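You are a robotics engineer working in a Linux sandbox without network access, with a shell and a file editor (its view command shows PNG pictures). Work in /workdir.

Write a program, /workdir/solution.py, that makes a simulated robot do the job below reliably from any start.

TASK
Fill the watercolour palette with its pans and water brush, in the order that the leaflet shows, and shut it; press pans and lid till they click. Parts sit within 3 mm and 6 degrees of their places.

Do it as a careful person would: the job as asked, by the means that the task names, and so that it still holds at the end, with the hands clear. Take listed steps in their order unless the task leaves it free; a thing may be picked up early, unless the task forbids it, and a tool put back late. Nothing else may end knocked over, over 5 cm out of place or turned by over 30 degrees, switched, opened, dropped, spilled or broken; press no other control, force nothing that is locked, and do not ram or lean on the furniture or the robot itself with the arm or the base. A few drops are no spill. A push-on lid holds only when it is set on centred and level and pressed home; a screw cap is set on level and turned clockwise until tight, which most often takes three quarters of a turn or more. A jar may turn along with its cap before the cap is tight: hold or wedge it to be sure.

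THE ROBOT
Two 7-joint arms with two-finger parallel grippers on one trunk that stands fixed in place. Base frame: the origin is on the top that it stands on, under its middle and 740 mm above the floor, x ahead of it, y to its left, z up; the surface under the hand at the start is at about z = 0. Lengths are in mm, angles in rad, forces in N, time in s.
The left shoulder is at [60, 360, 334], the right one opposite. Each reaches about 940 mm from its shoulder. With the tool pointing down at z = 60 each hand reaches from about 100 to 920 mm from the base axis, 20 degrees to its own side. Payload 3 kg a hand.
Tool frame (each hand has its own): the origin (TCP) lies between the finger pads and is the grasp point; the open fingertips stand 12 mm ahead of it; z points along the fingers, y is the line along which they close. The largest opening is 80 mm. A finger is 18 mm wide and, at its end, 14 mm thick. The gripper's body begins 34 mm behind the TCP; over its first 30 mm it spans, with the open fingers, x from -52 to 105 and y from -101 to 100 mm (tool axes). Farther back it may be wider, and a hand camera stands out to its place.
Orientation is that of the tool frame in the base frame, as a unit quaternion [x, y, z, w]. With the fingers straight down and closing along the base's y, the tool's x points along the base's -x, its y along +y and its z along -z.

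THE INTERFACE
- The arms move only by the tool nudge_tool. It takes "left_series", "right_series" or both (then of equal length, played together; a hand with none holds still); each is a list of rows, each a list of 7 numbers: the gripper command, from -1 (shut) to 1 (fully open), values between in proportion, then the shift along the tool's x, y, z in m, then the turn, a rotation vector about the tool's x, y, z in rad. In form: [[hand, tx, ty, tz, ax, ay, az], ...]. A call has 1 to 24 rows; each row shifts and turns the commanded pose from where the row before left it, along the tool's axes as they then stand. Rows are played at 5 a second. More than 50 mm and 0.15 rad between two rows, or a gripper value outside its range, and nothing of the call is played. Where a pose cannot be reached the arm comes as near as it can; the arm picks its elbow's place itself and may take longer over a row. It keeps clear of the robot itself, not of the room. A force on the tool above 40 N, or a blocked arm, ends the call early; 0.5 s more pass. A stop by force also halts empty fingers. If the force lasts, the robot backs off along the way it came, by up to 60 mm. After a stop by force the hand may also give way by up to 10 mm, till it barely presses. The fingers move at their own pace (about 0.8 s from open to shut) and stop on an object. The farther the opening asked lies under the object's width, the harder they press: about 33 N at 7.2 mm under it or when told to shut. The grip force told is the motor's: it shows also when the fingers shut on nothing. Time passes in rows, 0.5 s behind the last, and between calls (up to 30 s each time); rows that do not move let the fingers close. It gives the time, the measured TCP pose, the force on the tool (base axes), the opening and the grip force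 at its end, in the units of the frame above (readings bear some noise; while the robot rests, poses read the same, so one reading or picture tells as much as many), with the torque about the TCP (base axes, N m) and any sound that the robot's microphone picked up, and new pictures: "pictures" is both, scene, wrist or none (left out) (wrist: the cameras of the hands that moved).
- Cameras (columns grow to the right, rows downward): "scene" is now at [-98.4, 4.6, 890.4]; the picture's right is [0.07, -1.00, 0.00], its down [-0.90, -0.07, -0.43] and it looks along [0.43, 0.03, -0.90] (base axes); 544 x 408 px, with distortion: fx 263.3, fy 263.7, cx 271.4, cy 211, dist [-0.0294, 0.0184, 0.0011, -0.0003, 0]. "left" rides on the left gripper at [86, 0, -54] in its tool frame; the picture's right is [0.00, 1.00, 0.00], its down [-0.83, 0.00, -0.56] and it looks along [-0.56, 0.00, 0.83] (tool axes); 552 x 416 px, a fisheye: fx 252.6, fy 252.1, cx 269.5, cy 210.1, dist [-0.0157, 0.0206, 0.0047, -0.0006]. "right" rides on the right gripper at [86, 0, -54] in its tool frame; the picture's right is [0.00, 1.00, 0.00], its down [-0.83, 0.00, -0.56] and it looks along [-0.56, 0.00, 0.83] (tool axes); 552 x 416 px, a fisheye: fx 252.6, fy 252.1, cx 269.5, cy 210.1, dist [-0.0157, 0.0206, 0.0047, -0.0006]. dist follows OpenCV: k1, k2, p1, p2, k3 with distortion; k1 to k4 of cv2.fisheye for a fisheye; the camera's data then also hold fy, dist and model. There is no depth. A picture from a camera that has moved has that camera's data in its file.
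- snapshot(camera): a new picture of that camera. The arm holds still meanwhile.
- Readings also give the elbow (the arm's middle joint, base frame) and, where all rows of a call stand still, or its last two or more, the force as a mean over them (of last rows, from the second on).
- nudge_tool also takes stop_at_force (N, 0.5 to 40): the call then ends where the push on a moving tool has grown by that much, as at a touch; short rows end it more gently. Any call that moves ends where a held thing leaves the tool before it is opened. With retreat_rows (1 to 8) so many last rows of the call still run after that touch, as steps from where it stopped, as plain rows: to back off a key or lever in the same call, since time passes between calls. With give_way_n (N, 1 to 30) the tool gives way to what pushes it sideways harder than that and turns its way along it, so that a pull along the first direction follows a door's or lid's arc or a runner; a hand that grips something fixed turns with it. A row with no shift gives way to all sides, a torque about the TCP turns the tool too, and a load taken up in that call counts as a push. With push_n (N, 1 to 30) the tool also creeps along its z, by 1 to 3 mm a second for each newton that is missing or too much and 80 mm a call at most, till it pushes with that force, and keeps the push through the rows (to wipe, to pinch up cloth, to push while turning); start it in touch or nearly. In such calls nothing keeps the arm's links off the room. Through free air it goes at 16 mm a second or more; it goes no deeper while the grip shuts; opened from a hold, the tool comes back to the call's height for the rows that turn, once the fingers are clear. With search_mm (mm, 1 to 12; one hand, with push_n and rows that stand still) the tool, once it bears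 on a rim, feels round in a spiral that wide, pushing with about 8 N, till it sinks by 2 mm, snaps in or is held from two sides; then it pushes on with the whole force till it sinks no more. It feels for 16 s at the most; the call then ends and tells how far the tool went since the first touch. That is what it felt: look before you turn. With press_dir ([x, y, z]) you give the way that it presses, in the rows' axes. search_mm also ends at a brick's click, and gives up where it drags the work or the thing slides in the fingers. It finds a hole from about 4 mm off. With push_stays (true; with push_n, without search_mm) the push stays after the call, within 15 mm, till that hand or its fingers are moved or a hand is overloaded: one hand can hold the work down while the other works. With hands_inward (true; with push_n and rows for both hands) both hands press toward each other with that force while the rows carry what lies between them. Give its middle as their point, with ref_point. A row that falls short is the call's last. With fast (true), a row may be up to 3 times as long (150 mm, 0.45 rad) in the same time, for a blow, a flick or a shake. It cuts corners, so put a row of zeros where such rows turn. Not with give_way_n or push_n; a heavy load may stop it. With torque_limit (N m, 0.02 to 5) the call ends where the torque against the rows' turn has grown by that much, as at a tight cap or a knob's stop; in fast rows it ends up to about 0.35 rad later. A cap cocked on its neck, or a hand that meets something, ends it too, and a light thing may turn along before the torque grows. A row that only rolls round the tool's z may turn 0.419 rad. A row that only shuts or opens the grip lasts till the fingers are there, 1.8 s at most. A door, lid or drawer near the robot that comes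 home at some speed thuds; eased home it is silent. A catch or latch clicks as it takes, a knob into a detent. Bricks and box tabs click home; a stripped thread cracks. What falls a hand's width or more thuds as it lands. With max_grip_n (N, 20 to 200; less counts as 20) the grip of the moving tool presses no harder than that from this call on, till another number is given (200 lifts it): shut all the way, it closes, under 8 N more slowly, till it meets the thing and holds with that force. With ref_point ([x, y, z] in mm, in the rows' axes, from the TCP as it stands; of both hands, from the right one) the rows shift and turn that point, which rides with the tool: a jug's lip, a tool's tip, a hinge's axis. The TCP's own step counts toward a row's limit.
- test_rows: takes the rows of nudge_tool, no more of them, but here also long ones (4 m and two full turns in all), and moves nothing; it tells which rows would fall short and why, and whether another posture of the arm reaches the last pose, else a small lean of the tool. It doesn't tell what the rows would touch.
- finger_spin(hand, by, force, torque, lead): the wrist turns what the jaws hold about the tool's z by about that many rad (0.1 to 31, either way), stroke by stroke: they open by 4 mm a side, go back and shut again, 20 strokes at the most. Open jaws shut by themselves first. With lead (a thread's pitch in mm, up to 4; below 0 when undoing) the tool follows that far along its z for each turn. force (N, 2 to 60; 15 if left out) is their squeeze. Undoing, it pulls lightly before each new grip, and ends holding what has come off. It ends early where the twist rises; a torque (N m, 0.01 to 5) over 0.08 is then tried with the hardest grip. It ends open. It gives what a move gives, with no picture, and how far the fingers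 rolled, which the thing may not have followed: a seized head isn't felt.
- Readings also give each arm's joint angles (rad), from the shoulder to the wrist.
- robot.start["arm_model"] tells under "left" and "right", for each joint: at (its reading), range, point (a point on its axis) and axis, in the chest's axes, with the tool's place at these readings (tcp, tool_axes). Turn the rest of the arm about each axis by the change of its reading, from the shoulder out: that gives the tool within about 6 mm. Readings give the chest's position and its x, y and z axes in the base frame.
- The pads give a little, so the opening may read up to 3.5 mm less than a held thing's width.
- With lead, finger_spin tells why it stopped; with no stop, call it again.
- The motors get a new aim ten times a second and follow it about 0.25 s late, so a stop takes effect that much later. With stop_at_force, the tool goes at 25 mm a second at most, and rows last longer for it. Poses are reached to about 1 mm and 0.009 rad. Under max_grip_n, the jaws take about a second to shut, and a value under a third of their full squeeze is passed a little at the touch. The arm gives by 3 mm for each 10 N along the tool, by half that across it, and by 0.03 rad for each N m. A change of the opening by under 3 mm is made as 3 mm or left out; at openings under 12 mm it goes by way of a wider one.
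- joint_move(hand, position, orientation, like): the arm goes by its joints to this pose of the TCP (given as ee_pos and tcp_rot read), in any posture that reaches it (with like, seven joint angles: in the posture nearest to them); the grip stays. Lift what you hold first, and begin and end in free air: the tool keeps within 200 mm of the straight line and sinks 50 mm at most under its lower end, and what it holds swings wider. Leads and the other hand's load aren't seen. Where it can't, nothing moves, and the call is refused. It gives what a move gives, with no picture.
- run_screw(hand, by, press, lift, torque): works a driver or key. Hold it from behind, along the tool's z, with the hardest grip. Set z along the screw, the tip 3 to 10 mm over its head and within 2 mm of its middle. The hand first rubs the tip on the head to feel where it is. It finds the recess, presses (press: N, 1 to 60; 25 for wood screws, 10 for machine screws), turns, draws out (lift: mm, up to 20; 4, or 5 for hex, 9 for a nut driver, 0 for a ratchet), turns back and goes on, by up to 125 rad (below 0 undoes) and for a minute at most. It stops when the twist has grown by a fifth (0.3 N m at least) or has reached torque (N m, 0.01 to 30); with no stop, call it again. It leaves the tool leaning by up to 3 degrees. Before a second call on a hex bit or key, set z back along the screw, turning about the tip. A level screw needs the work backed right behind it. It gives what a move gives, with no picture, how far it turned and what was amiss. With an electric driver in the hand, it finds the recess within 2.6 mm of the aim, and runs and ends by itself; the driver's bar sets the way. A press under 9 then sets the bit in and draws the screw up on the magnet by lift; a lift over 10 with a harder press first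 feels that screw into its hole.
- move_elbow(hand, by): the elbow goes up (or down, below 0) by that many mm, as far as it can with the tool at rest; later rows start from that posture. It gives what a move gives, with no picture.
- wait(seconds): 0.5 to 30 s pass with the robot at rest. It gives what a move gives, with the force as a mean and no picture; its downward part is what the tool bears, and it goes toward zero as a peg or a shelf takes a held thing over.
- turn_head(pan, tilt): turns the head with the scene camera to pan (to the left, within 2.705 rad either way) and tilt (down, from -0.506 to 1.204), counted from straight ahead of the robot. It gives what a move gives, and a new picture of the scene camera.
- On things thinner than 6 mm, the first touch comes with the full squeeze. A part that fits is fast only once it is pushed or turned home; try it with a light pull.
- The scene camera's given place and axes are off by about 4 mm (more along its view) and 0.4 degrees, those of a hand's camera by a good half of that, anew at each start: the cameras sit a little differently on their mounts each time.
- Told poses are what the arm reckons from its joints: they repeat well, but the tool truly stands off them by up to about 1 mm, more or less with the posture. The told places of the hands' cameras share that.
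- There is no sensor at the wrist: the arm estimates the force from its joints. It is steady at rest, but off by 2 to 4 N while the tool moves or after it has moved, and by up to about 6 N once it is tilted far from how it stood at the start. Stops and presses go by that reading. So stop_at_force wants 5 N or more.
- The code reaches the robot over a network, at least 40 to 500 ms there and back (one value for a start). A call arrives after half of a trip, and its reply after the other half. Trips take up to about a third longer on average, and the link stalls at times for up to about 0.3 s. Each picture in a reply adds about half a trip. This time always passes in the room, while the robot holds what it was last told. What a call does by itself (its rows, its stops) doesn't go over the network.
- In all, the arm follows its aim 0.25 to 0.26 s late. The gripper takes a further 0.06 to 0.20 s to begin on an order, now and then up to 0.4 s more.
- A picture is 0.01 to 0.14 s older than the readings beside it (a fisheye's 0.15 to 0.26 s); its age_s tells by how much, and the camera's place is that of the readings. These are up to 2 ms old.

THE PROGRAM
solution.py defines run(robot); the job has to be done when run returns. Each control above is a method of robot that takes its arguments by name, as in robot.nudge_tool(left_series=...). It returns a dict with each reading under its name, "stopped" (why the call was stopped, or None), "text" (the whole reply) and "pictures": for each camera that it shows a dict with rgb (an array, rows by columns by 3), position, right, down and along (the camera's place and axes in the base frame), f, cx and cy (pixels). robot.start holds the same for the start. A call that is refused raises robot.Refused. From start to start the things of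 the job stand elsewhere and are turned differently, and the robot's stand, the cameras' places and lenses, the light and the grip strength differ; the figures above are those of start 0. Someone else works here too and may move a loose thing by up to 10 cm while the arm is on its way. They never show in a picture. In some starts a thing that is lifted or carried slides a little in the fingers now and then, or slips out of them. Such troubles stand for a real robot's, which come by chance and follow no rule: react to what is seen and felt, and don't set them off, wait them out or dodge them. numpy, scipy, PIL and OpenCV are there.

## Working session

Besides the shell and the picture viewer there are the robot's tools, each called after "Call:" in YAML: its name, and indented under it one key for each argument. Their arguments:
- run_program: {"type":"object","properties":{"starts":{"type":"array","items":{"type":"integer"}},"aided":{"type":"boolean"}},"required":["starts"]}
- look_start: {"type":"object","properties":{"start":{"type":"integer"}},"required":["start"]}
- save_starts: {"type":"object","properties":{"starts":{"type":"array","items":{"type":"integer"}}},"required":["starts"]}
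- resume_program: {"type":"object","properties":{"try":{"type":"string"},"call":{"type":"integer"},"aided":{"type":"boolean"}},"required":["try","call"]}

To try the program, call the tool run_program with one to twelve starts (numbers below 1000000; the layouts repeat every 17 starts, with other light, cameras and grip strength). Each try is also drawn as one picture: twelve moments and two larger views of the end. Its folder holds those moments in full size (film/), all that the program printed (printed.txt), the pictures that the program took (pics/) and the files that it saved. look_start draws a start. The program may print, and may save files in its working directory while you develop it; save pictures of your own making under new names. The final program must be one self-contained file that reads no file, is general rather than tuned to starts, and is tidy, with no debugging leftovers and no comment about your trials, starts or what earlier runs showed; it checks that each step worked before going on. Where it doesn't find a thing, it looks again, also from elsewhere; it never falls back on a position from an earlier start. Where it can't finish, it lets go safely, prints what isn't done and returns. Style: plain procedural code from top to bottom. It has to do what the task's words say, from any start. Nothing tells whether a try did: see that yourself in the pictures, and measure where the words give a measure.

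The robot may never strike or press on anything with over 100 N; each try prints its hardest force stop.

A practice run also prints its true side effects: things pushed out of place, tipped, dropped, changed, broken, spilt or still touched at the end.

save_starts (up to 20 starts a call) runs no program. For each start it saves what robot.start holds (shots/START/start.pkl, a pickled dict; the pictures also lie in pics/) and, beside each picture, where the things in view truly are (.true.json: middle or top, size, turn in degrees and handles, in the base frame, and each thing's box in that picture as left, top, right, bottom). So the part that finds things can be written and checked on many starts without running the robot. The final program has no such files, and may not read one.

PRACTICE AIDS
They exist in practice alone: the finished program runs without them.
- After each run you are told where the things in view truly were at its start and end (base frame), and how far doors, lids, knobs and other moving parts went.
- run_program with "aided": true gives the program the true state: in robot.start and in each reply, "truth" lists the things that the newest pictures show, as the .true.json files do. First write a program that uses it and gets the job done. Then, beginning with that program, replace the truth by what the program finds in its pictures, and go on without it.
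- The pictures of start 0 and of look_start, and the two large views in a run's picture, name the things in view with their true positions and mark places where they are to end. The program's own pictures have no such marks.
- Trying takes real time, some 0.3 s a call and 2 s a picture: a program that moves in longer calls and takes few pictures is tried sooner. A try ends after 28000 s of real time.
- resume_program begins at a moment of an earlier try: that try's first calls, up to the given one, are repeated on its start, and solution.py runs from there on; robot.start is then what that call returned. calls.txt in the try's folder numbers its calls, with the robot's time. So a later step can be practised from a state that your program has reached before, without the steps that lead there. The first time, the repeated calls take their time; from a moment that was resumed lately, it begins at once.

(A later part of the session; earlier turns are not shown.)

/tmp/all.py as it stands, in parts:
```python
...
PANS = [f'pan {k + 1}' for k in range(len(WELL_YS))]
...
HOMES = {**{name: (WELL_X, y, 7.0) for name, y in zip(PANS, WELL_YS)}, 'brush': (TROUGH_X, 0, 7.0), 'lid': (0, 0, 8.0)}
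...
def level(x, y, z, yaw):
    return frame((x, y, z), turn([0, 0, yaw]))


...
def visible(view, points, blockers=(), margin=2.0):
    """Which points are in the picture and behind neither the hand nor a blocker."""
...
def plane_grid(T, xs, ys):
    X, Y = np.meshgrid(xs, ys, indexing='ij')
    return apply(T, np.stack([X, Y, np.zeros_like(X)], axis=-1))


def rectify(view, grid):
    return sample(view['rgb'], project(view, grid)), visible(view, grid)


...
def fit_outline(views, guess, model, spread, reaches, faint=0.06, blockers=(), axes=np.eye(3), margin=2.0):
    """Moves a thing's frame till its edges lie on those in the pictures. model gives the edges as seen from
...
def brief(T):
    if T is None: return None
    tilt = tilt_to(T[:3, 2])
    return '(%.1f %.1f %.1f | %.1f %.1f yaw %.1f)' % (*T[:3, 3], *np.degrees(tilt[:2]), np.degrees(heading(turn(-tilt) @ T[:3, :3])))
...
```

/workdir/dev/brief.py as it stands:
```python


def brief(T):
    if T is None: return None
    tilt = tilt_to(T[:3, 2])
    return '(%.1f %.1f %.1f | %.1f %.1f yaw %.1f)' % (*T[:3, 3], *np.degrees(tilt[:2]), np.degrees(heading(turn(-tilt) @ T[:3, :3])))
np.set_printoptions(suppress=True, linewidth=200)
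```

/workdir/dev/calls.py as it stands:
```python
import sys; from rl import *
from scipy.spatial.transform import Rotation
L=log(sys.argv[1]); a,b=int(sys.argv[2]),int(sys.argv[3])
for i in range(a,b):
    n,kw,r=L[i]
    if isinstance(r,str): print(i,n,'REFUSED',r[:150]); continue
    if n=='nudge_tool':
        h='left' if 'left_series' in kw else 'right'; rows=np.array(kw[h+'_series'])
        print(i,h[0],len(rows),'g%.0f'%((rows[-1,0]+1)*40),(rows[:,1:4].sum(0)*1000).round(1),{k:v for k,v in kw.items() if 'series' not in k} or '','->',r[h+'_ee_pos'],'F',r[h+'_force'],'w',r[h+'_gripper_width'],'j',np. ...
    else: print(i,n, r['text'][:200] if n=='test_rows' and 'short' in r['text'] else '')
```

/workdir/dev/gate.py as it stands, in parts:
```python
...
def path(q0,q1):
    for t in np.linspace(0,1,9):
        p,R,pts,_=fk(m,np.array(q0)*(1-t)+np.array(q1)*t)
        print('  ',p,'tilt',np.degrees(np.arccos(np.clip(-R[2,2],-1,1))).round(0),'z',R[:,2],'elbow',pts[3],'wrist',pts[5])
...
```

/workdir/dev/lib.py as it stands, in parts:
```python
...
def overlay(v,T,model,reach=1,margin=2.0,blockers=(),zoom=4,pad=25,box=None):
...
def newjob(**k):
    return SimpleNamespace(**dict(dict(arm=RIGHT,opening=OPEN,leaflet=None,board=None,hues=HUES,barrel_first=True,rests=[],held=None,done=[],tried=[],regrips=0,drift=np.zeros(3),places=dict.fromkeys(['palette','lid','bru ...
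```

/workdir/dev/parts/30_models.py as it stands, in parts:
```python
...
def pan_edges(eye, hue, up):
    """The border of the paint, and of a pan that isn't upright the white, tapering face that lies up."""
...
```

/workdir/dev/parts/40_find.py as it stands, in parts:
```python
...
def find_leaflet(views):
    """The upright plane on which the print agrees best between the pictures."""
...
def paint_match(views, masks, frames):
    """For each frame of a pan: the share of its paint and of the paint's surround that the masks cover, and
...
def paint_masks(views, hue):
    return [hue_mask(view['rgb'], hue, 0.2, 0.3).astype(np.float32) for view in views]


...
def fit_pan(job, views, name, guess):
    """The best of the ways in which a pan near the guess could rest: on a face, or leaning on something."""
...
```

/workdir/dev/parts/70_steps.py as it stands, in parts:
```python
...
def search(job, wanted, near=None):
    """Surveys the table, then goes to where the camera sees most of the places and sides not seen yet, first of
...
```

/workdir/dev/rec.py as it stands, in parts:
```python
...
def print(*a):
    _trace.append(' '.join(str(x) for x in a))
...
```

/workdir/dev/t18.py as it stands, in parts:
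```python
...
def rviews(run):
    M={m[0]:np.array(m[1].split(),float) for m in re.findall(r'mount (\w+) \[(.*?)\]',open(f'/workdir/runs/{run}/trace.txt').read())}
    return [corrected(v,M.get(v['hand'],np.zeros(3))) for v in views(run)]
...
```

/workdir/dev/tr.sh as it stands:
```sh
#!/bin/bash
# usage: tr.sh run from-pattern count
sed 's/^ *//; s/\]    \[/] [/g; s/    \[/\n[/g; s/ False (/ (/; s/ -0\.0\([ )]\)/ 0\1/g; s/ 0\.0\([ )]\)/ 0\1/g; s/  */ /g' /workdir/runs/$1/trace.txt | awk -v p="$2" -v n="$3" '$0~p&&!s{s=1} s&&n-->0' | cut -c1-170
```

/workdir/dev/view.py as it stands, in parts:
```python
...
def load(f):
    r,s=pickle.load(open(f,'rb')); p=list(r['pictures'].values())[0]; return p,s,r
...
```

```bash
cd /workdir/dev; python - <<'E'
import pickle,glob,re,collections,os,numpy as np
for d in sorted(glob.glob('/workdir/runs/0[12][0-9]*')):
    try: log=pickle.load(open(d+'/rec.pkl','rb'))
    except Exception as e: continue
    for i,(n,kw,r) in enumerate(log):
        if isinstance(r,dict) and 'pop' in r.get('text',''):
            h='left' if 'left_series' in kw else 'right'
            rows=np.array(kw[h+'_series'])
            print(os.path.basename(d),i,h,len(rows),(rows[:,1:4].sum(0)*1000).round(1),r[h+'_ee_pos'],r[h+'_force'],r[h+'_gripper_width'],'snap' in r['text'])
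E
./tr.sh 020_start9 'DONE pan 4' 45
```

```text
011_start0 176 right 1 [-0.3  0.  -8.8] [267.4, 163.5, 28.5] [1.2, 3.2, 3.4] 29.1 False
012_start0 179 right 2 [  0.1   0.1 -27.2] [267.7, 112.7, 57.7] [-1.7, -0.5, 0.1] 28.9 False
012_start0 211 left 2 [  0.2   0.1 -24.8] [268.2, 118.0, 57.1] [1.0, 0.0, -1.4] 29.1 False
012_start0 247 right 1 [0. 0. 0.] [268.9, 112.0, 34.0] [-1.6, -0.4, 0.0] 28.9 False
012_start0 257 right 1 [-0.2  0.4  2.3] [269.2, 117.6, 37.6] [-0.1, -6.7, 12.4] 28.9 False
012_start0 342 left 2 [  0.1   0.1 -25.1] [273.3, 119.9, 57.0] [-0.6, 0.9, -1.0] 29.1 False
012_start0 379 right 2 [ -0.   -0.  -23.5] [273.0, 112.9, 57.6] [-0.3, -0.2, -0.2] 28.9 False
012_start0 386 right 1 [-0.3 -0.   3.3] [272.2, 117.8, 37.3] [-0.2, -5.2, 5.6] 28.9 False
012_start0 427 right 2 [ -0.    0.  -22.2] [272.6, 113.5, 55.5] [-0.7, -0.2, -0.6] 28.9 False
012_start0 456 right 1 [-0.  0.  0.] [272.7, 115.3, 30.4] [0.1, 0.4, 0.6] 33.3 False
012_start0 498 right 1 [0. 0. 0.] [273.5, 116.3, 29.6] [-0.7, 0.5, 1.3] 29.4 False
014_start4 301 left 1 [ -0.1  -0.1 -10.3] [268.7, 141.7, 29.0] [-0.2, 0.7, 0.3] 29.4 False
014_start5 123 left 1 [-0.  -0.  -2.8] [268.1, 465.0, 30.4] [1.4, -1.7, 4.4] 29.2 False
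020_start13 224 right 2 [ -3.4  -0.1 -26.2] [220.7, 113.7, 57.4] [0.6, -0.8, 1.8] 28.8 False
DONE pan 4 278.2
plan pan 5 right 3.33 [458.87 104.05 20.34 0. 0. -0.11] 34 None
[pic 37 call 243] refit pan 5 1.0 (459.9 105.5 12.3 | 0 0.0 yaw -4.6)
[pic 38 call 246] refit pan 5 1.0 (460.1 105.7 12.4 | 0 0.0 yaw -4.7)
held pan 5 17.9 (0.1 0 8.4 | 140.2 112.2 yaw -102.7)
down pan 5 [259.07 79.44 21.53 0. -0. -0.01] [pic 39 call 257] refit pan 5 0.95 (259.0 79.6 12.3 | 0 0 yaw -1.1)
plan pan 5 right 1.23 [259.01 81.6 26.21 -0.52 0.01 1.55] 45 [268.83 218.42 33.18 -0.52 0. 1.57] [pic 40 call 263] refit pan 5 0.93 (259.5 80.2 12.3 | 0 -0.0 yaw -0.4)
[pic 41 call 266] refit pan 5 0.97 (259.3 80.2 12.3 | 0 0.0 yaw -0.3)
held pan 5 29.0 True (0.0 1.8 12.7 | 149.9 0 yaw 90.0)
[pic 42 call 271] grip pan 5 1.0 40 (0.0 -0.2 0 | 0 0.0 yaw 0)
[pic 43 call 275] grip pan 5 1.0 40 (0.0 0.1 0 | 0 0.0 yaw 0)
refit palette 0.65 (261.3 241.7 11.8 | 0.1 0 yaw -0.3)
[pic 44 call 278] grip pan 5 1.0 40 (0.0 0.1 0 | 0 0 yaw 0)
refit palette 0.74 (261.0 241.9 11.4 | 0.1 -0.1 yaw -0.2)
sink (0, 0, 0) [ 0.105 0.487 1.135 0. 0.001 -0.004] [1.5, 1.0, 3.1] press [269.2, 218.5, 32.9] [1.2, 0.2, 4.5] False
press [269.2, 218.6, 32.9] [0.8, -1.3, 7.0] False
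press [269.2, 218.6, 32.8] [0.1, -0.1, 8.6] False
press [269.3, 218.7, 32.7] [-0.9, -2.9, 14.2] False
press [269.4, 218.7, 32.6] [-1.6, -4.4, 17.0] False
press [269.3, 218.7, 31.9] [-2.8, -6.7, 20.4] False
press [269.3, 218.9, 31.8] [-3.5, -9.6, 26.5] False
press [269.4, 219.1, 31.8] [-4.7, -13.3, 33.9] False
[pic 45 call 298] refit palette 0.68 (261.6 242.8 12.3 | 0.3 0 yaw -0.3)
refit pan 5 0.97 (268.6 218.4 19.8 | 0 0 yaw -0.4)
sits pan 5 (-0.6 0.6 0.6 | -0.3 0 yaw -0.2)
fingertips -0.4202665850036098
DONE pan 5 351.5
plan pan 6 right 1.45 [343.86 387.57 25.88 0.24 -0.31 3.8 ] 45 [269.14 194.67 32.61 -0.39 0. 1.57] [pic 46 call 309] refit pan 6 1.0 (346.0 390.4 12.4 | 0 0 yaw -53.2)
[pic 47 call 312] refit pan 6 0.98 (345.7 390.1 12.5 | 0 -0.0 yaw -53.2)
held pan 6 29.0 True (0.0 -2.2 13.8 | -157.4 0 yaw -90.0)
[pic 48 call 317] grip pan 6 1.0 40 (0.0 -0.3 0 | -0.1 0 yaw 0)
pan 6: it slipped out of the fingers; looking again
[pic 49 call 329] [pic 50 call 333] [pic 51 call 337] refit palette 0.62 (260.3 241.9 11.8 | 0 -0.0 yaw -0.3)
refit lid 0.82 (359.3 240.0 16.1 | 0 -0.3 yaw -0.2)
refit brush 0.83 (435.8 239.5 25.3 | 0.1 0 yaw -0.1)
refit pan 6 0 True (317.2 360.0 12.4 | 0 0.0 yaw 7.5)
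refit pan 7 0.99 (378.2 102.8 12.5 | 0 0.0 yaw 157.4)
plan pan 6 right 2.2 [317.22 360.01 23.38 0. 0. 1.7 ] 45 [269.13 192.68 30.07 0. -0. 1.57] [pic 52 call 343] refit pan 6 1.0 (317.6 360.6 12.4 | 0 -0.0 yaw 7.3)
[pic 53 call 346] refit pan 6 1.0 (317.6 360.9 12.5 | 0 -0.0 yaw 7.8)
held pan 6 29.0 True (0.0 -0.1 10.8 | -179.7 0 yaw 90.0)
[pic 54 call 351] grip pan 6 1.0 40 (0.0 0.6 0 | 0 0 yaw 0)
[pic 55 call 355] grip pan 6 1.0 40 (0.0 0.3 0 | 0.2 0 yaw 0)
refit palette 0.74 (261.5 242.3 11.2 | 0.2 -0.1 yaw -0.3)
[pic 56 call 358] grip pan 6 1.0 40 (-0.0 -0.4 0 | -0.1 0 yaw 0)
refit palette 0.75 (261.3 242.8 11.3 | 0.4 -0.1 yaw -0.2)
```

```bash
cd /workdir/dev; ./tr.sh 020_start9 'DONE pan 6' 34 | tail -22; python - <<'E'
import pickle,numpy as np
for run in ['020_start9']:
    log=pickle.load(open(f'/workdir/runs/{run}/rec.pkl','rb'))
    for i,(n,kw,r) in enumerate(log):
        if isinstance(r,dict) and 'snap' in r.get('text','').replace('snapshot',''): print(i,n,r['t'])
E
python calls.py 020_start9 280 302; cat ../runs/020_start9/printed.txt | tail; ls ../runs/020_start9
```

```text
press [270.0, 169.6, 32.7] [-2.0, -6.3, 18.0] False
press [269.8, 169.5, 32.0] [-2.5, -8.7, 18.9] False
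press [269.9, 169.6, 32.0] [-1.2, -5.7, 19.8] False
press [269.9, 169.7, 31.9] [-1.7, -8.2, 25.2] False
press [269.9, 169.9, 31.9] [-3.0, -11.9, 33.5] False
[pic 63 call 417] refit palette 0.63 (262.1 244.1 12.4 | 0 0 yaw -0.2)
refit pan 7 0.88 (269.8 169.2 19.8 | 0 -0.0 yaw 179.2)
sits pan 7 (0.2 0.2 0.5 | 0 0 yaw 179.4)
DONE pan 7 477.0
plan brush right -0.03 [435.75 239.5 33.8 0. 0. 1.57] 30 [245.08 244.14 37.67 0. -0. 1.57] [pic 64 call 423] refit brush 0.88 (436.2 241.0 25.5 | 0 0 yaw -0.2)
[pic 65 call 426] refit brush 0.83 (436.1 241.0 25.6 | 0.2 0 yaw -0.2)
held brush 10.6 True (0.0 0.1 8.7 | 180.0 0 yaw 90.0)
[pic 66 call 431] grip brush 0.8 81 (0.2 0.1 0.5 | 0.8 0 yaw -0.2)
[pic 67 call 435] grip brush 0.71 71 (0.0 0 -0.0 | 0 0.0 yaw -0.1)
refit palette 0.82 (261.2 243.5 11.8 | 0 0 yaw -0.4)
[pic 68 call 438] grip brush 0.72 72 (-0.0 0 0 | 0 0.0 yaw -0.1)
refit palette 0.62 (261.2 243.4 12.4 | -0.1 0.2 yaw -0.4)
[pic 69 call 441] grip brush 0.89 90 (-0.0 0 0 | 0 0.0 yaw 0.1)
refit palette 0.8 (261.6 243.7 12.3 | -0.1 0.2 yaw -0.4)
[pic 70 call 449] refit palette 0.79 (261.5 243.5 12.4 | 0 0.3 yaw -0.4)
refit brush 0.94 (244.5 243.6 19.8 | 0.1 0 yaw -0.4)
sits brush (-0.1 0 0.4 | 0.1 -0.3 yaw 0)
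57 nudge_tool 69.6
125 nudge_tool 150.2
165 nudge_tool 192.3
230 nudge_tool 271.1
301 nudge_tool 349.6
368 nudge_tool 428.8
411 nudge_tool 472.4
518 nudge_tool 585.7
280 r 1 g0 [ 0.3  0.5 -0.2]  -> [269.2, 217.9, 38.7] F [1.6, 1.4, 2.0] w 29.0 j   
281 r 1 g0 [-0.6  0.1  1. ]  -> [268.5, 218.1, 37.7] F [-0.1, -0.7, 1.5] w 29.0 j   
282 r 1 g0 [-2.5 -0.6  4.6]  -> [269.2, 218.4, 32.9] F [1.5, 1.0, 3.1] w 29.0 j   
283 r 1 g0 [-0.6  0.   1. ]  -> [269.2, 218.5, 32.9] F [1.2, 0.2, 4.5] w 29.0 j   
284 r 1 g0 [-0.6  0.   1. ]  -> [269.2, 218.6, 32.9] F [0.8, -1.3, 7.0] w 29.0 j   
285 r 1 g0 [-0.6  0.   1. ]  -> [269.2, 218.6, 32.8] F [0.1, -0.1, 8.6] w 29.0 j   
286 r 1 g0 [-0.6  0.   1. ]  -> [269.3, 218.7, 32.7] F [-0.9, -2.9, 14.2] w 29.0 j   
287 r 1 g0 [-0.8  0.   1.3]  -> [269.4, 218.7, 32.6] F [-1.6, -4.4, 17.0] w 29.0 j   
288 r 1 g0 [-1.   0.   1.7]  -> [269.3, 218.7, 31.9] F [-2.8, -6.7, 20.4] w 29.0 j   
289 r 1 g0 [-1.2  0.   2.1]  -> [269.3, 218.9, 31.8] F [-3.5, -9.6, 26.5] w 29.0 j   
290 r 1 g0 [-1.6  0.   2.8]  -> [269.4, 219.1, 31.8] F [-4.7, -13.3, 33.9] w 29.0 j   
291 r 1 g0 [ 4.5 -0.  -7.7]  -> [269.4, 219.1, 31.9] F [1.0, -0.8, 10.7] w 29.0 j   
292 r 1 g38 [-0.  0. -0.]  -> [269.3, 219.3, 32.9] F [1.0, -0.1, 0.4] w 38.0 j   
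293 r 2 g38 [ 21.5  -0.1 -36.9]  -> [269.1, 218.0, 70.5] F [0.8, 1.4, 1.7] w 38.0 j   
294 test_rows 
295 test_rows 
296 r 3 g80 [-4.1 -0.   0.8]  -> [269.8, 220.9, 67.4] F [1.8, 0.3, 1.6] w 79.8 j   
297 wait 
298 snapshot 
299 r 1 g0 [ 0. -0.  0.]  -> [269.7, 221.0, 67.4] F [0.9, 1.3, 0.5] w 0.0 j   
300 r 1 g0 [-3.7  0.1 18.6]  -> [269.5, 215.5, 49.8] F [0.2, 0.1, 2.1] w 0.0 j   
301 r 1 g0 [-5.  -0.1  9.7]  -> [269.9, 215.5, 40.0] F [-0.5, -1.2, 6.5] w 0.0 j   SNAP
pan 6: it slipped out of the fingers; looking again
lid: it slipped out of the fingers; looking again
The palette is filled and shut.
calls.txt
film
film.png
pics
printed.txt
rec.pkl
solution.py
trace.txt
```

```bash
cd /workdir/dev; ./tr.sh 020_start5 'DONE brush' 50; echo; ./tr.sh 020_start13 'DONE brush' 50
```

```text
DONE brush 551.6
plan lid right 2.52 [356.2 403.33 27.52 0.14 -0.04 1.58] 80 [260.28 405.87 30.86 0.13 0. 1.58] [pic 80 call 513] refit palette 0.82 (260.0 393.0 10.9 | 0 0.2 yaw 0.3)
[pic 81 call 517] refit lid 0.9 (359.4 390.8 14.8 | 0 0 yaw 0.1)
plan lid right 3.5 [359.41 418.77 27.73 0.26 0. 1.57] 80 [259.93 420.96 31.79 0.26 0. 1.58] [pic 82 call 524] refit palette 0.84 (259.8 393.9 10.2 | -0.1 0 yaw 0.2)
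[pic 83 call 528] refit lid 0.83 (359.5 388.9 14.9 | 0 0 yaw 0.1)
refit lid 0.85 (359.5 390.7 14.6 | -0.2 0 yaw 0.1)
[pic 84 call 531] refit lid 0.77 (359.3 389.3 15.0 | -0.2 0.1 yaw 0.1)
refit lid 0.78 (359.4 390.7 14.8 | -0.2 0.1 yaw 0.1)
held lid 59.6 True (0.0 27.7 13.2 | -164.9 0 yaw 90.0)
[pic 85 call 536] grip lid 0.7 78 (0.0 0 0.4 | -0.4 0 yaw 0.1)
[pic 86 call 540] grip lid 0.71 80 (0.1 0 0.1 | 0.2 0 yaw 0)
[pic 87 call 543] grip lid 0.65 73 (-0.0 0 0.1 | 0.2 0 yaw 0)
sink (0, 0, 0) [ 0.328 -0.089 5.24 -0.012 0.001 -0.001] [-2.0, 2.8, 1.5] press [259.8, 420.2, 33.3] [-2.1, 0.0, 0.6] False
press [259.9, 420.4, 33.1] [-2.9, -4.2, 2.1] False
press [259.9, 420.4, 32.9] [-2.1, -0.7, 3.1] False
press [260.0, 420.4, 32.4] [-2.3, -1.5, 4.3] False
press [260.0, 420.4, 32.4] [-2.8, -3.0, 5.6] False
press [260.1, 420.5, 32.3] [-3.3, -5.6, 8.6] False
press [260.1, 420.6, 32.2] [-3.6, -6.8, 10.6] False
press [260.2, 420.7, 32.2] [-3.9, -7.8, 12.0] False
press [260.2, 420.9, 32.1] [-4.4, -9.9, 15.5] False
press [260.1, 421.1, 32.1] [-5.0, -11.9, 19.2] False
[pic 88 call 566] refit lid 0.76 (260.4 394.2 19.5 | -0.1 0 yaw 0.2)
sits lid (0.6 0.2 1.4 | 0 0 yaw -0.1)
fingertips 0.15400664384231533
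DONE lid 605.0
The palette is filled and shut.

DONE brush 413.5
plan lid right 0.2 [307.55 138.44 26.15 -0. -0. 1.57] 80 [211.85 141.97 29.11 -0. 0. 1.58] [pic 63 call 385] refit palette 0.83 (211.5 142.3 10.7 | -0.1 0.1 yaw 0.5)
[pic 64 call 389] refit lid 0.98 (310.0 139.8 14.9 | -0.2 0 yaw -0.1)
[pic 65 call 392] refit lid 0.94 (310.0 140.0 14.8 | -0.3 0 yaw -0.1)
held lid 59.4 True (0.0 0.5 10.9 | 179.8 0 yaw 90.0)
[pic 66 call 397] grip lid 0.8 122 (0.1 0.5 0 | -0.3 0 yaw 0.3)
[pic 67 call 401] grip lid 0.9 137 (-0.0 0.1 0.2 | 0.2 0 yaw 0.1)
[pic 68 call 404] grip lid 0.86 132 (-0.0 0 -0.0 | 0 0 yaw 0)
sink (0, 0, 0) [ 0.487 0.554 5.831 -0.004 0.011 -0.005] [1.5, 0.2, 4.7] sink (0, 1, 0) [ 0.596 -0.846 6.034 0.005 0.005 -0.004] [1.9, -2.2, 5.5] sink (0, -1, 0) [ 0.679 0
press [212.0, 142.1, 31.2] [0.2, -1.1, 1.7] False
press [212.1, 142.3, 30.8] [0.4, -1.1, 3.7] False
press [212.2, 142.4, 30.4] [-0.4, -2.5, 5.7] False
press [212.2, 142.5, 30.4] [-0.7, -3.1, 6.8] False
press [212.0, 142.1, 29.2] [-1.2, -4.4, 8.2] True
[pic 69 call 438] refit lid 0.93 (211.5 142.3 18.1 | -0.1 0 yaw 0.4)
sits lid (-0.0 0 -0.6 | 0 -0.1 yaw -0.1)
DONE lid 466.5
The palette is filled and shut.
```

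```bash
cd /workdir/dev; python calls.py 020_start5 543 580; python calls.py 020_start13 404 440
```

```text
543 snapshot 
544 r 1 g0 [ 2.9  0.5 10.3] {'stop_at_force': 15} -> [259.9, 420.6, 41.9] F [-0.5, 2.4, 0.2] w 59.6 j   
545 r 1 g0 [-0.1  0.4  0.2]  -> [258.6, 420.6, 41.5] F [-1.3, 2.2, -0.7] w 59.6 j   
546 r 1 g0 [ 0.2 -0.9  1.4]  -> [259.4, 420.6, 40.4] F [-2.8, 1.8, -0.9] w 59.6 j   
547 r 1 g0 [ 1.3 -0.1  5.3]  -> [259.8, 420.7, 36.5] F [-2.0, 2.8, 1.5] w 59.6 j   
548 r 1 g0 [0.3 0.  1.2]  -> [259.8, 420.2, 33.3] F [-2.1, 0.0, 0.6] w 59.6 j   
549 r 1 g0 [0.3 0.  1.2]  -> [259.9, 420.4, 33.1] F [-2.9, -4.2, 2.1] w 59.6 j   
550 r 1 g0 [0.3 0.  1.2]  -> [259.9, 420.4, 32.9] F [-2.1, -0.7, 3.1] w 59.6 j   
551 r 1 g0 [0.3 0.  1.2]  -> [260.0, 420.4, 32.4] F [-2.3, -1.5, 4.3] w 59.6 j   
552 r 1 g0 [0.3 0.  1.2]  -> [260.0, 420.4, 32.4] F [-2.8, -3.0, 5.6] w 59.6 j   
553 r 1 g0 [0.3 0.  1.2]  -> [260.1, 420.5, 32.3] F [-3.3, -5.6, 8.6] w 59.6 j   
554 r 1 g0 [0.3 0.  1.2]  -> [260.1, 420.6, 32.2] F [-3.6, -6.8, 10.6] w 59.6 j   
555 r 1 g0 [0.4 0.  1.3]  -> [260.2, 420.7, 32.2] F [-3.9, -7.8, 12.0] w 59.6 j   
556 r 1 g0 [0.5 0.  1.8]  -> [260.2, 420.9, 32.1] F [-4.4, -9.9, 15.5] w 59.6 j   
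557 r 1 g0 [0.6 0.  2.3]  -> [260.1, 421.1, 32.1] F [-5.0, -11.9, 19.2] w 59.6 j   
558 r 1 g0 [0.8 0.  3.1]  -> [260.2, 421.3, 32.0] F [-5.1, -11.9, 19.4] w 59.6 j   
559 r 1 g69 [ 0. -0.  0.]  -> [259.8, 421.2, 32.7] F [-1.8, 2.6, 0.3] w 68.5 j   
560 r 2 g69 [ -9.8   0.  -36.2]  -> [259.4, 420.4, 57.0] F [-0.9, 1.7, -1.1] w 68.5 j   
561 move_elbow 
562 test_rows 
563 test_rows 
564 r 5 g80 [28.5  0.7 -0.2]  -> [259.0, 392.3, 53.8] F [-0.4, 1.5, 1.0] w 79.5 j   
565 wait 
566 snapshot 
567 r 1 g0 [0. 0. 0.]  -> [258.9, 392.3, 53.5] F [-0.2, 1.6, 0.9] w 0.0 j   
568 r 1 g0 [-0.7 -0.7  3.9]  -> [260.0, 393.1, 49.7] F [-1.0, 0.6, 0.7] w 0.0 j   
569 r 1 g0 [ 0.2  0.4 10.6]  -> [260.0, 393.2, 40.8] F [-1.3, 0.0, 5.6] w 0.0 j   SNAP
570 r 1 g0 [ 0.  -0.   6.6]  -> [260.2, 393.7, 40.7] F [-3.0, -6.2, 15.9] w 0.0 j   
571 r 2 g0 [-0.   0.  -8.9]  -> [259.6, 393.3, 40.9] F [-0.5, 2.0, 1.8] w 0.0 j   
572 r 2 g0 [ -0.2   0.1 -40. ]  -> [259.8, 393.4, 81.8] F [-1.0, 0.5, 1.7] w 0.0 j   
404 snapshot 
405 r 1 g0 [-0.5 -0.1  9.6] {'stop_at_force': 15} -> [212.5, 141.8, 40.8] F [0.1, -2.9, 0.7] w 59.4 j   
406 r 1 g0 [-0.  -0.   0.3]  -> [212.5, 141.8, 40.8] F [-0.3, -2.0, 0.5] w 59.4 j   
407 r 1 g0 [-0.1 -0.   2. ]  -> [212.1, 142.3, 39.0] F [-0.1, -1.5, 0.3] w 59.4 j   
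408 r 1 g0 [ 0.5 -0.4  5.3]  -> [213.0, 142.4, 35.8] F [1.5, 0.2, 4.7] w 59.4 j   
409 r 1 g0 [ 0.1  0.1 -7.8]  -> [212.9, 141.3, 41.7] F [-0.3, -0.2, -1.3] w 59.4 j   
410 r 1 g0 [-1.6  0.4  1.2]  -> [212.4, 143.4, 40.4] F [1.5, -0.7, -1.7] w 59.4 j   
411 r 1 g0 [ 0.5 -0.1  1.6]  -> [212.4, 143.3, 38.8] F [1.4, -0.8, -1.2] w 59.4 j   
412 r 1 g0 [ 0.4 -0.1  5.1]  -> [213.1, 142.0, 36.0] F [1.9, -2.2, 5.5] w 59.4 j   
413 r 1 g0 [ 0.  0. -8.]  -> [212.1, 142.1, 41.2] F [0.7, -1.3, 0.5] w 59.4 j   
414 r 1 g0 [ 1.3 -0.4  0.7]  -> [212.6, 141.2, 41.2] F [1.9, -2.3, 0.2] w 59.4 j   
415 r 1 g0 [0.3 0.1 2.4]  -> [212.5, 141.1, 38.8] F [-0.2, -1.4, 0.5] w 59.4 j   
416 r 1 g0 [ 0.2 -0.   5.1]  -> [213.2, 141.2, 36.1] F [2.5, -0.2, 6.4] w 59.4 j   
417 r 1 g0 [ 0.   0.  -8.1]  -> [212.8, 140.0, 41.1] F [2.0, -1.4, -1.3] w 59.4 j   
418 r 1 g0 [-1.9 -0.5  0.6]  -> [212.7, 142.2, 40.9] F [1.8, -1.0, 0.1] w 59.4 j   
419 r 1 g0 [ 0.3 -0.6  2.1]  -> [213.7, 142.3, 38.5] F [1.6, 0.6, 0.7] w 59.4 j   
420 r 1 g0 [0.4 0.4 4.8]  -> [213.8, 141.9, 35.9] F [0.2, -0.7, 6.1] w 59.4 j   
421 r 1 g0 [ 0.   0.  -7.9]  -> [213.3, 141.6, 41.0] F [0.0, -2.0, 0.3] w 59.4 j   
422 r 1 g0 [-0.2  1.6  0.5]  -> [212.0, 142.2, 41.6] F [1.8, -1.2, 0.3] w 59.4 j   
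423 r 1 g0 [0.3 0.3 2.8]  -> [211.2, 140.8, 38.6] F [1.8, -0.3, 0.8] w 59.4 j   
424 r 1 g0 [-1.1 -0.5  4.9]  -> [212.1, 142.3, 33.3] F [1.7, -0.7, 0.9] w 59.4 j   
425 r 1 g0 [-0.   0.   1.2]  -> [212.0, 142.1, 32.2] F [1.1, -1.6, 1.8] w 59.4 j   
426 r 1 g0 [-0.   0.   1.2]  -> [212.0, 142.1, 31.2] F [0.2, -1.1, 1.7] w 59.4 j   
427 r 1 g0 [-0.   0.   1.2]  -> [212.1, 142.3, 30.8] F [0.4, -1.1, 3.7] w 59.4 j   
428 r 1 g0 [-0.   0.   1.2]  -> [212.2, 142.4, 30.4] F [-0.4, -2.5, 5.7] w 59.4 j   
429 r 1 g0 [-0.   0.   1.2]  -> [212.2, 142.5, 30.4] F [-0.7, -3.1, 6.8] w 59.4 j   
430 r 1 g0 [-0.   0.   1.2]  -> [212.0, 142.1, 29.2] F [-1.2, -4.4, 8.2] w 59.4 j   SNAP
431 r 1 g0 [ 0.  -0.  -1.7]  -> [212.0, 142.1, 29.2] F [0.0, -0.4, 3.0] w 59.4 j   
432 r 1 g68 [-0.  0.  0.]  -> [212.0, 142.1, 29.2] F [0.2, 0.7, 0.0] w 68.4 j   
433 r 2 g68 [  0.3  -0.1 -39.1]  -> [211.8, 142.1, 67.4] F [1.6, -1.6, 0.7] w 68.4 j   
434 test_rows 
435 test_rows 
436 r 3 g80 [-1.6  0.4  2.4]  -> [211.5, 144.2, 64.9] F [0.7, -1.9, -0.2] w 80.0 j   
437 wait 
438 snapshot 
439 r 2 g80 [  0.1   0.1 -27.4]  -> [211.2, 144.1, 92.4] F [0.6, -1.4, 0.3] w 80.0 j   Traceback (most recent call last):
  File "/workdir/dev/calls.py", line 5, in <module>
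    n,kw,r=L[i]
           ~^^^
IndexError: list index out of range
```

```bash
cd /workdir/dev; python - <<'E'
import glob,re,os
for d in sorted(glob.glob('/workdir/runs/01[4-9]*')+glob.glob('/workdir/runs/02*')):
    if not os.path.exists(d+'/trace.txt'): continue
    t=open(d+'/trace.txt').read()
    if 'DONE brush' not in t: continue
    s=t.split('DONE brush')[1]
    print(os.path.basename(d),' ; '.join(m.group(1).replace(' ','')+' '+' '.join(m.group(2).split()) for m in re.finditer(r'sink (\([^)]*\)) \[([^\]]*)\]',s)))
E
```

```text
014_start1 (0,0,0) -0.259 0.342 6.377 -0.005 -0. -0.002 ; (0,1,0) -0.471 0.142 5.478 -0.009 0.001 0.001
014_start2 (0,0,0) -0.178 -0.456 3.359 0.001 0.001 0.003
014_start4 
014_start7 (0,0,0) 0.448 0.464 6.574 0.002 0.008 0.002 ; (0,1,0) 0.347 0.764 6.476 0.006 -0.002 0.002 ; (0,-1,0) -0.252 0.064 5.473 0.011 0.001 -0.001
016_start0 (0,0,0) -0.086 -0.105 3.545 0.003 0.001 -0.001
018_start10 (0,0,0) 0.756 0.868 6.177 0.004 -0.004 -0.007 ; (0,1,0) -0.245 0.768 5.375 0.011 -0.005 -0.002
018_start11 (0,0,0) -0.338 0.331 3.807 -0. -0. -0.003
018_start14 (0,0,0) -0.277 1.281 6.254 0.018 -0.007 0.004 ; (0,1,0) -0.477 0.881 5.656 0.007 -0.001 -0.001 ; (0,-1,0) 0.423 1.681 6.953 0.008 -0.006 -0.001 ; (0.8,0,0) 0.023 0.381 7.555 0.004 -0.008 -0.006 ; (-0.8,0,0) 0.123 0.581 7.954 -0.002 -0.001 0.001 ; (0,0,0.012) 0.021 1.478 6.654 -0.002 -0.001 -0.003 ; (0,0,-0.012) 0.425 0.687 7.854 -0.003 -0.005 -0.004 ; (0,2,0) 0.423 0.581 7.157 -0.006 0. 0.001 ; (0,-2,0) 0.023 1.181 6.852 0.012 -0.001 0.001 ; (1.1,1.1,0) 0.323 0.58 6.756 -0.002 0.002 0.007 ; (1.1,-1.1,0) 0.823 0.48 7.653 0.002 0.001 0.005 ; (-1.1,1.1,0) 0.123 -0.319 3.056 -0.003 -0.002 0.007
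020_start12 (0,0,0) 0.356 0.265 3.379 -0. 0.002 -0.
020_start13 (0,0,0) 0.487 0.554 5.831 -0.004 0.011 -0.005 ; (0,1,0) 0.596 -0.846 6.034 0.005 0.005 -0.004 ; (0,-1,0) 0.679 0.354 6.129 0.002 -0. -0.001 ; (0.8,0,0) 0.487 0.047 5.933 0.001 0.004 0. ; (-0.8,0,0) 0.387 0.461 3.33 -0.007 -0. -0.001
020_start15 (0,0,0) -0.369 0.335 3.777 -0.002 -0.005 0.
020_start16 (0,0,0) -0.024 0.124 3.479 -0.001 -0.001 0.001
020_start5 (0,0,0) 0.328 -0.089 5.24 -0.012 0.001 -0.001
020_start8 (0,0,0) -0.002 -0.149 3.516 -0.002 0. 0.005
020_start9 (0,0,0) -0.424 -0.252 3.706 0.001 -0.002 -0.002
```

```bash
cd /workdir/dev; ./tr.sh 020_start13 'DONE pan 4' 32; cat t18.py t12.py; cat lib.py | head -60
```

```text
DONE pan 4 188.2
plan pan 5 right 1.24 [315.71 -63.42 26.03 -0.52 -0.05 1.66] 45 [218.61 119.05 31.94 -0.52 -0. 1.57] [pic 29 call 181] refit pan 5 1.0 (318.1 -63.5 11.9 | 0 0 yaw -175.1)
[pic 30 call 184] refit pan 5 0.95 (317.6 -63.6 11.9 | 0 0 yaw -175.1)
held pan 5 28.9 True (-0.0 -1.3 13.7 | -149.8 0 yaw -90.0)
[pic 31 call 189] grip pan 5 1.0 40 (-0.0 0 0 | 0 0.0 yaw 0)
[pic 32 call 193] grip pan 5 1.0 40 (-0.0 0.1 0 | 0 0.0 yaw 0)
refit palette 0.75 (210.7 142.4 11.4 | 0.1 0 yaw 0.1)
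[pic 33 call 196] grip pan 5 1.0 40 (-0.0 -0.1 0 | 0 0.0 yaw 0)
refit palette 0.83 (210.8 142.5 10.9 | 0.1 0 yaw 0)
sink (0, 0, 0) [ 0.019 -0.225 1.469 -0.002 -0.004 -0.006] [-0.8, 1.1, 2.2] press [219.4, 118.0, 33.5] [-0.9, 0.5, 3.9] False
press [219.5, 118.4, 33.4] [-1.6, -1.9, 9.8] False
press [219.2, 118.5, 33.4] [-2.0, -0.9, 12.0] False
press [219.2, 118.6, 33.3] [-2.5, -1.9, 15.0] False
press [219.2, 118.3, 32.3] [-3.2, -2.3, 16.9] True
[pic 34 call 213] refit palette 0.77 (210.8 142.7 11.2 | 0.1 0 yaw 0.2)
refit pan 5 0.91 (217.9 116.0 20.7 | -8.5 1.3 yaw -179.3)
plan pan 5 right 4.3 [218.16 115.85 32.95 -0.02 0.02 1.58] 45 None
[pic 35 call 218] refit pan 5 0.92 (217.8 116.0 18.6 | 0 0 yaw -179.3)
[pic 36 call 221] refit pan 5 0.91 (219.5 116.0 18.5 | 0 0 yaw -179.8)
held pan 5 28.8 True (0.0 2.5 11.6 | 172.5 0 yaw -90.0)
down pan 5 [227.57 -24.15 24.61 0.13 0. 1.57] [pic 37 call 232] refit pan 5 1.0 (228.7 -21.5 11.9 | 0 0 yaw -179.6)
plan pan 5 right 1.24 [228.65 -19.53 25.77 -0.52 -0. 1.58] 45 [218.67 119.66 32. -0.52 -0. 1.57] [pic 38 call 238] refit pan 5 1.0 (228.9 -20.9 11.9 | 0 0 yaw -178.5)
[pic 39 call 241] refit pan 5 0.97 (228.9 -20.8 11.9 | 0 0 yaw -179.1)
held pan 5 28.9 True (0.0 -1.6 14.0 | -150.3 0 yaw -90.0)
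[pic 40 call 246] grip pan 5 1.0 40 (-0.0 -0.5 0 | 0 0 yaw 0)
[pic 41 call 250] grip pan 5 1.0 40 (-0.0 0 -0.0 | 0 0 yaw 0)
refit palette 0.82 (211.1 142.1 11.0 | 0.1 0.1 yaw 0.5)
[pic 42 call 253] grip pan 5 1.0 40 (0.0 0 0.0 | 0 -0.0 yaw 0)
refit palette 0.81 (211.3 142.0 11.0 | 0.1 -0.1 yaw 0.6)
sink (0, 0, 0) [ 0.129 -0.008 1.36 -0. -0. 0.004] [-0.2, -2.3, 4.5] press [220.0, 117.9, 33.8] [0.3, -2.9, 6.7] False
press [220.0, 117.9, 33.8] [-1.7, -3.0, 9.3] False
press [220.1, 118.0, 33.7] [0.2, -6.1, 12.7] False
from lib import *
import sys,re
def rviews(run):
    M={m[0]:np.array(m[1].split(),float) for m in re.findall(r'mount (\w+) \[(.*?)\]',open(f'/workdir/runs/{run}/trace.txt').read())}
    return [corrected(v,M.get(v['hand'],np.zeros(3))) for v in views(run)]
if __name__=='__main__':
  ims=[]
  for run,ids,g in (('018_start10',(91,92,94),None),):
    vs=rviews(run); L=log(run)
    v=vs[ids[0]]; t=[t for t in v['truth'] if 'lid' in t['name']][0]; print(t)
    T,s=fit_thing(newjob(),[v],'lid',level(*t['centre'],np.radians(t['yaw']+90))); print(brief(T),s)
    ims.append(overlay(v,T,lid_edges,zoom=1,pad=600))
    r=L[v['call']+2][2]; tool=frame(r['right_ee_pos']+v['tool'][:3,3]-v['reading']['right_ee_pos'],Rotation.from_quat(r['right_tcp_rot']).as_matrix())
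    grip=np.linalg.inv(tool)@T; grip[1,3]=0
    for i in ids[1:]:
        v=vs[i]; tl=vs[i]['tool']; t=[t for t in v['truth'] if 'lid' in t['name']][0]; print(t['centre'],t['tilt'],brief(tl@grip))
        ims.append(overlay(v,tl@grip,lid_edges,reach=3,margin=0,zoom=1,pad=600))
  ims.append(ims[0]*0)
  Image.fromarray(np.vstack([np.hstack(ims[k:k+2]) for k in range(0,len(ims),2)])).save('/tmp/o.png')
from lib import *
import sys
run=sys.argv[1]; ids=[int(a) for a in sys.argv[2:]]
vs=cviews(run)
ims=[]
for i in ids:
    v=vs[i]; im=(255*np.clip(v['rgb']/np.percentile(v['rgb'],98),0,1)**0.75).astype(np.uint8).copy()
    for t in v['truth'] or []:
        if 'pan' in t['name']:
            p=project(v,np.array(t['centre'],float)+[0,0,5.7]); cv2.circle(im,tuple(p.round().astype(int)),2,(0,255,0),-1)
            if np.linalg.norm(np.array(t['centre'])-v['tool'][:3,3])<120: print(i,t['name'],t['centre'],t.get('turn'),t.get('size'))
    print(i,v['hand'],v['tool'][:3,3].round(1),v.get('age_s'))
    ims.append(im[::-1,::-1])
while len(ims)%2: ims.append(0*ims[0])
Image.fromarray(np.vstack([np.hstack(ims[k:k+2]) for k in range(0,len(ims),2)])).save('/tmp/o.png')
import glob
_src=''.join(open(f).read() for f in sorted(glob.glob('/workdir/dev/parts/*.py'))+['/workdir/dev/brief.py'])
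exec(compile(_src,'/tmp/all.py','exec')); open('/tmp/all.py','w').write(_src)
from rl import *
from PIL import Image
def dev(c):
    r=c['reading']; h=c['hand']
    return develop(c,r[h+'_gripper_width'])
def views(run): return [dev(c) for c in shots(run) if c['hand']!='scene']
def truths(vs):
    T={}
    for v in vs:
        for t in v['truth'] or []: T[(t['name'],tuple(t['centre']))]=t
    return list(T.values())
def ruled(im,xs,ys,g=10):
    im=np.ascontiguousarray(bright(im))
    for i in range(1,len(xs)):
        if xs[i]//g!=xs[i-1]//g: cv2.line(im,(0,i),(8,i),(0,255,0)); cv2.putText(im,str(int(round(xs[i]))),(10,i+4),0,0.35,(0,255,0))
    for i in range(1,len(ys)):
        if ys[i]//g!=ys[i-1]//g: cv2.line(im,(i,0),(i,8),(0,255,0)); cv2.putText(im,str(int(round(ys[i]))),(i-8,18),0,0.35,(0,255,0))
    return im
def old(f):
    import view as V
    c,s,r=V.load(f); c=dict(c); c.update(hand='right',reading=s,truth=r.get('truth')); return dev(c)
def overlay(v,T,model,reach=1,margin=2.0,blockers=(),zoom=4,pad=25,box=None):
    sm=model(apply(np.linalg.inv(T),v['eye'])); e=find_edges(v,T,sm,reach,blockers,margin)
    im=(255*np.clip(v['rgb']/np.percentile(v['rgb'],98),0,1)**0.75).astype(np.uint8)
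    im=cv2.resize(im,None,fx=zoom,fy=zoom,interpolation=cv2.INTER_CUBIC)
    px=project(v,apply(T,sm[:,:3]))
    if e is not None:
        for p,c in zip(e[1],e[4]): cv2.circle(im,tuple(((p+0.5)*zoom-0.5).round().astype(int)),2 if zoom>2 else 1,(255,0,0) if c>0.06 else (0,0,255),-1)
        for p in project(v,apply(T,e[0])): cv2.circle(im,tuple(((p+0.5)*zoom-0.5).round().astype(int)),1,(0,255,0),-1)
    lo=np.maximum((px.min(0)-pad)*zoom,0).astype(int); hi=((px.max(0)+pad)*zoom).astype(int)
    if box: c=(px.mean(0)*zoom).astype(int); lo=np.maximum(c-np.array(box)//2,0); hi=lo+box
    return im[lo[1]:hi[1],lo[0]:hi[0]][::-1,::-1]
def corrected(v,m): return moved_view(v,frame(v['tool'][:3,:3]@m))
def cviews(run):
    vs=views(run); out={}
    for h in ('left','right'):
        ms=[m for m in (mount_error(v) for v in [v for v in vs if v['hand']==h and v['opening']>79][:4]) if m is not None]
        out[h]=np.median(ms,0) if ms else np.zeros(3)
    return [corrected(v,out[v['hand']]) for v in vs]
HUES=dict(zip(PANS,np.radians([50,24,1,-27,-93,-145,121])))
def newjob(**k):
    return SimpleNamespace(**dict(dict(arm=RIGHT,opening=OPEN,leaflet=None,board=None,hues=HUES,barrel_first=True,rests=[],held=None,done=[],tried=[],regrips=0,drift=np.zeros(3),places=dict.fromkeys(['palette','lid','brush',*PANS])),**k))
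```

```bash
cd /workdir/dev; cat > t19.py <<'E'
from t18 import *
run='020_start13'; vs=rviews(run)
ims=[]
for i in (34,35):
    v=vs[i]
    for t in v['truth']:
        if 'pal' in t['name'] or ('pan' in t['name'] and abs(t['centre'][1]-117)<5): print(t['name'],t['centre'],t.get('yaw'),t.get('tilt'))
    job=newjob(board=level(290,140,3,0),done=PANS[:4]); job.leaflet=None
    job.hues=dict(zip(PANS,np.radians([float(x) for x in re.search(r'leaflet.*\[(.*?)\]',open(f'/workdir/runs/{run}/trace.txt').read()).group(1).split()])))
    job.places['palette']=level(210.8,142.7,11.2,0.003)
    g=job.places['palette']@level(*HOMES['pan 5'],np.pi)
    hue=job.hues['pan 5']
    T,m=fit_pan(job,[v],'pan 5',g); print(brief(T),m)
    for sp in ([3,3,0.2,0.003,0.003,0.2],[3,3,2,0.003,0.003,0.2]):
        T2,s,h=fit_outline([v],g,lambda eye: pan_edges(eye,hue,g[2,:3]),sp,(2.5,1.5,1,1)); print(brief(T2),s,h,paint_match([v],paint_masks([v],hue),[T2]))
    ims.append(overlay(v,T2,lambda eye: pan_edges(eye,hue,g[2,:3]),box=(600,500)))
Image.fromarray(np.hstack(ims)).save('/tmp/o.png')
E
python t19.py
```

```text
watercolour pan [219.0, 118.0, 18.0] 90.0 0
palette lid [310.0, 141.0, 16.0] -90.0 0
watercolour palette [211.0, 143.0, 11.0] -90.0 0
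pocket palette leaflet [558.0, 104.0, 133.0] -88.0 0
(217.8 116.1 20.6 | -8.4 1.5 yaw -179.2) 0.9033333063468394
(217.7 117.8 18.2 | -0.0 -0.0 yaw -179.3) 0.6666666666666666 32 (array([1.]), array([0.]), array([1362.56]))
(217.6 118.1 17.0 | -0.0 0.0 yaw -179.5) 0.8333333333333334 40 (array([1.]), array([0.]), array([1338.86]))
watercolour pan [219.0, 118.0, 18.0] 90.0 0
palette lid [310.0, 141.0, 16.0] -90.0 0
watercolour palette [211.0, 143.0, 11.0] -90.0 0
pocket palette leaflet [558.0, 104.0, 133.0] -88.0 0
(217.9 116.0 18.7 | -0.0 -0.0 yaw -179.6) 0.9083333044936001
(217.8 116.3 18.2 | -0.0 0.0 yaw -179.3) 0.8333333333333334 40 (array([1.]), array([0.]), array([984.2]))
(218.2 116.6 17.7 | -0.0 0.0 yaw -179.3) 0.8333333333333334 40 (array([1.]), array([0.]), array([977.64]))
```

View /tmp/o.png

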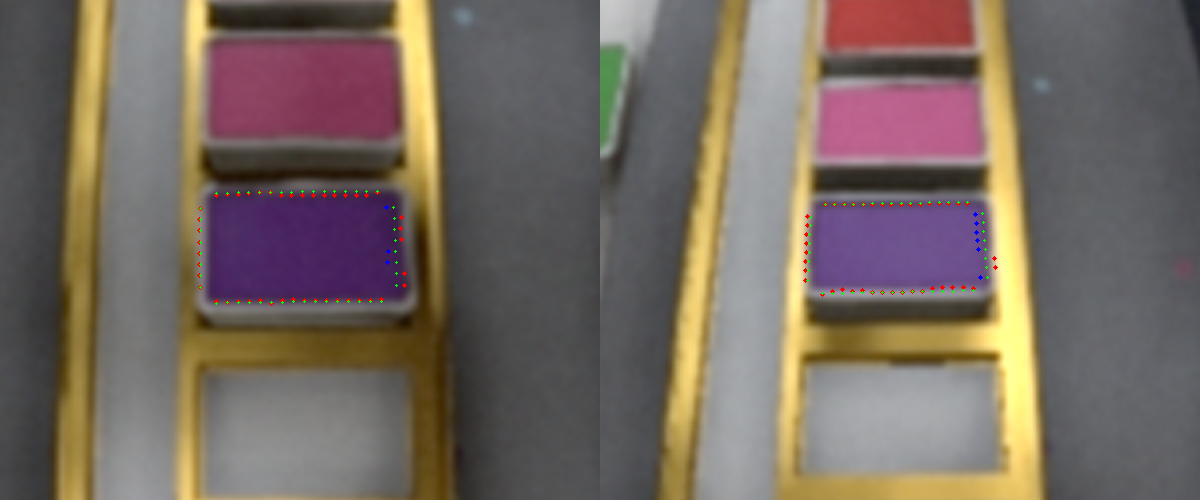

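```bash
cd /workdir/dev; cat > t20.py <<'E'
from t18 import *
ims=[]
for run in ('020_start13','020_start16'):
    vs=rviews(run)
    lf=find_leaflet(vs[:5])
    best=max(vs[2:5],key=lambda v: visible(v,plane_grid(lf,np.arange(280,10,-10.0),np.arange(300,-150,-10.0))).mean())
    y0=[t for v in vs[:5] for t in v['truth'] if 'leaflet' in t['name']][0]['centre'][1]-200
    rgb,seen=rectify(best,plane_grid(lf,np.arange(290,0,-0.5),np.arange(y0+260,y0-260,-0.5)))
    ims.append((255*np.clip(rgb/np.percentile(rgb,98),0,1)**0.9).astype(np.uint8))
Image.fromarray(np.vstack(ims)).save('/tmp/o.png')
E
python t20.py
```

```text
(no output)
```

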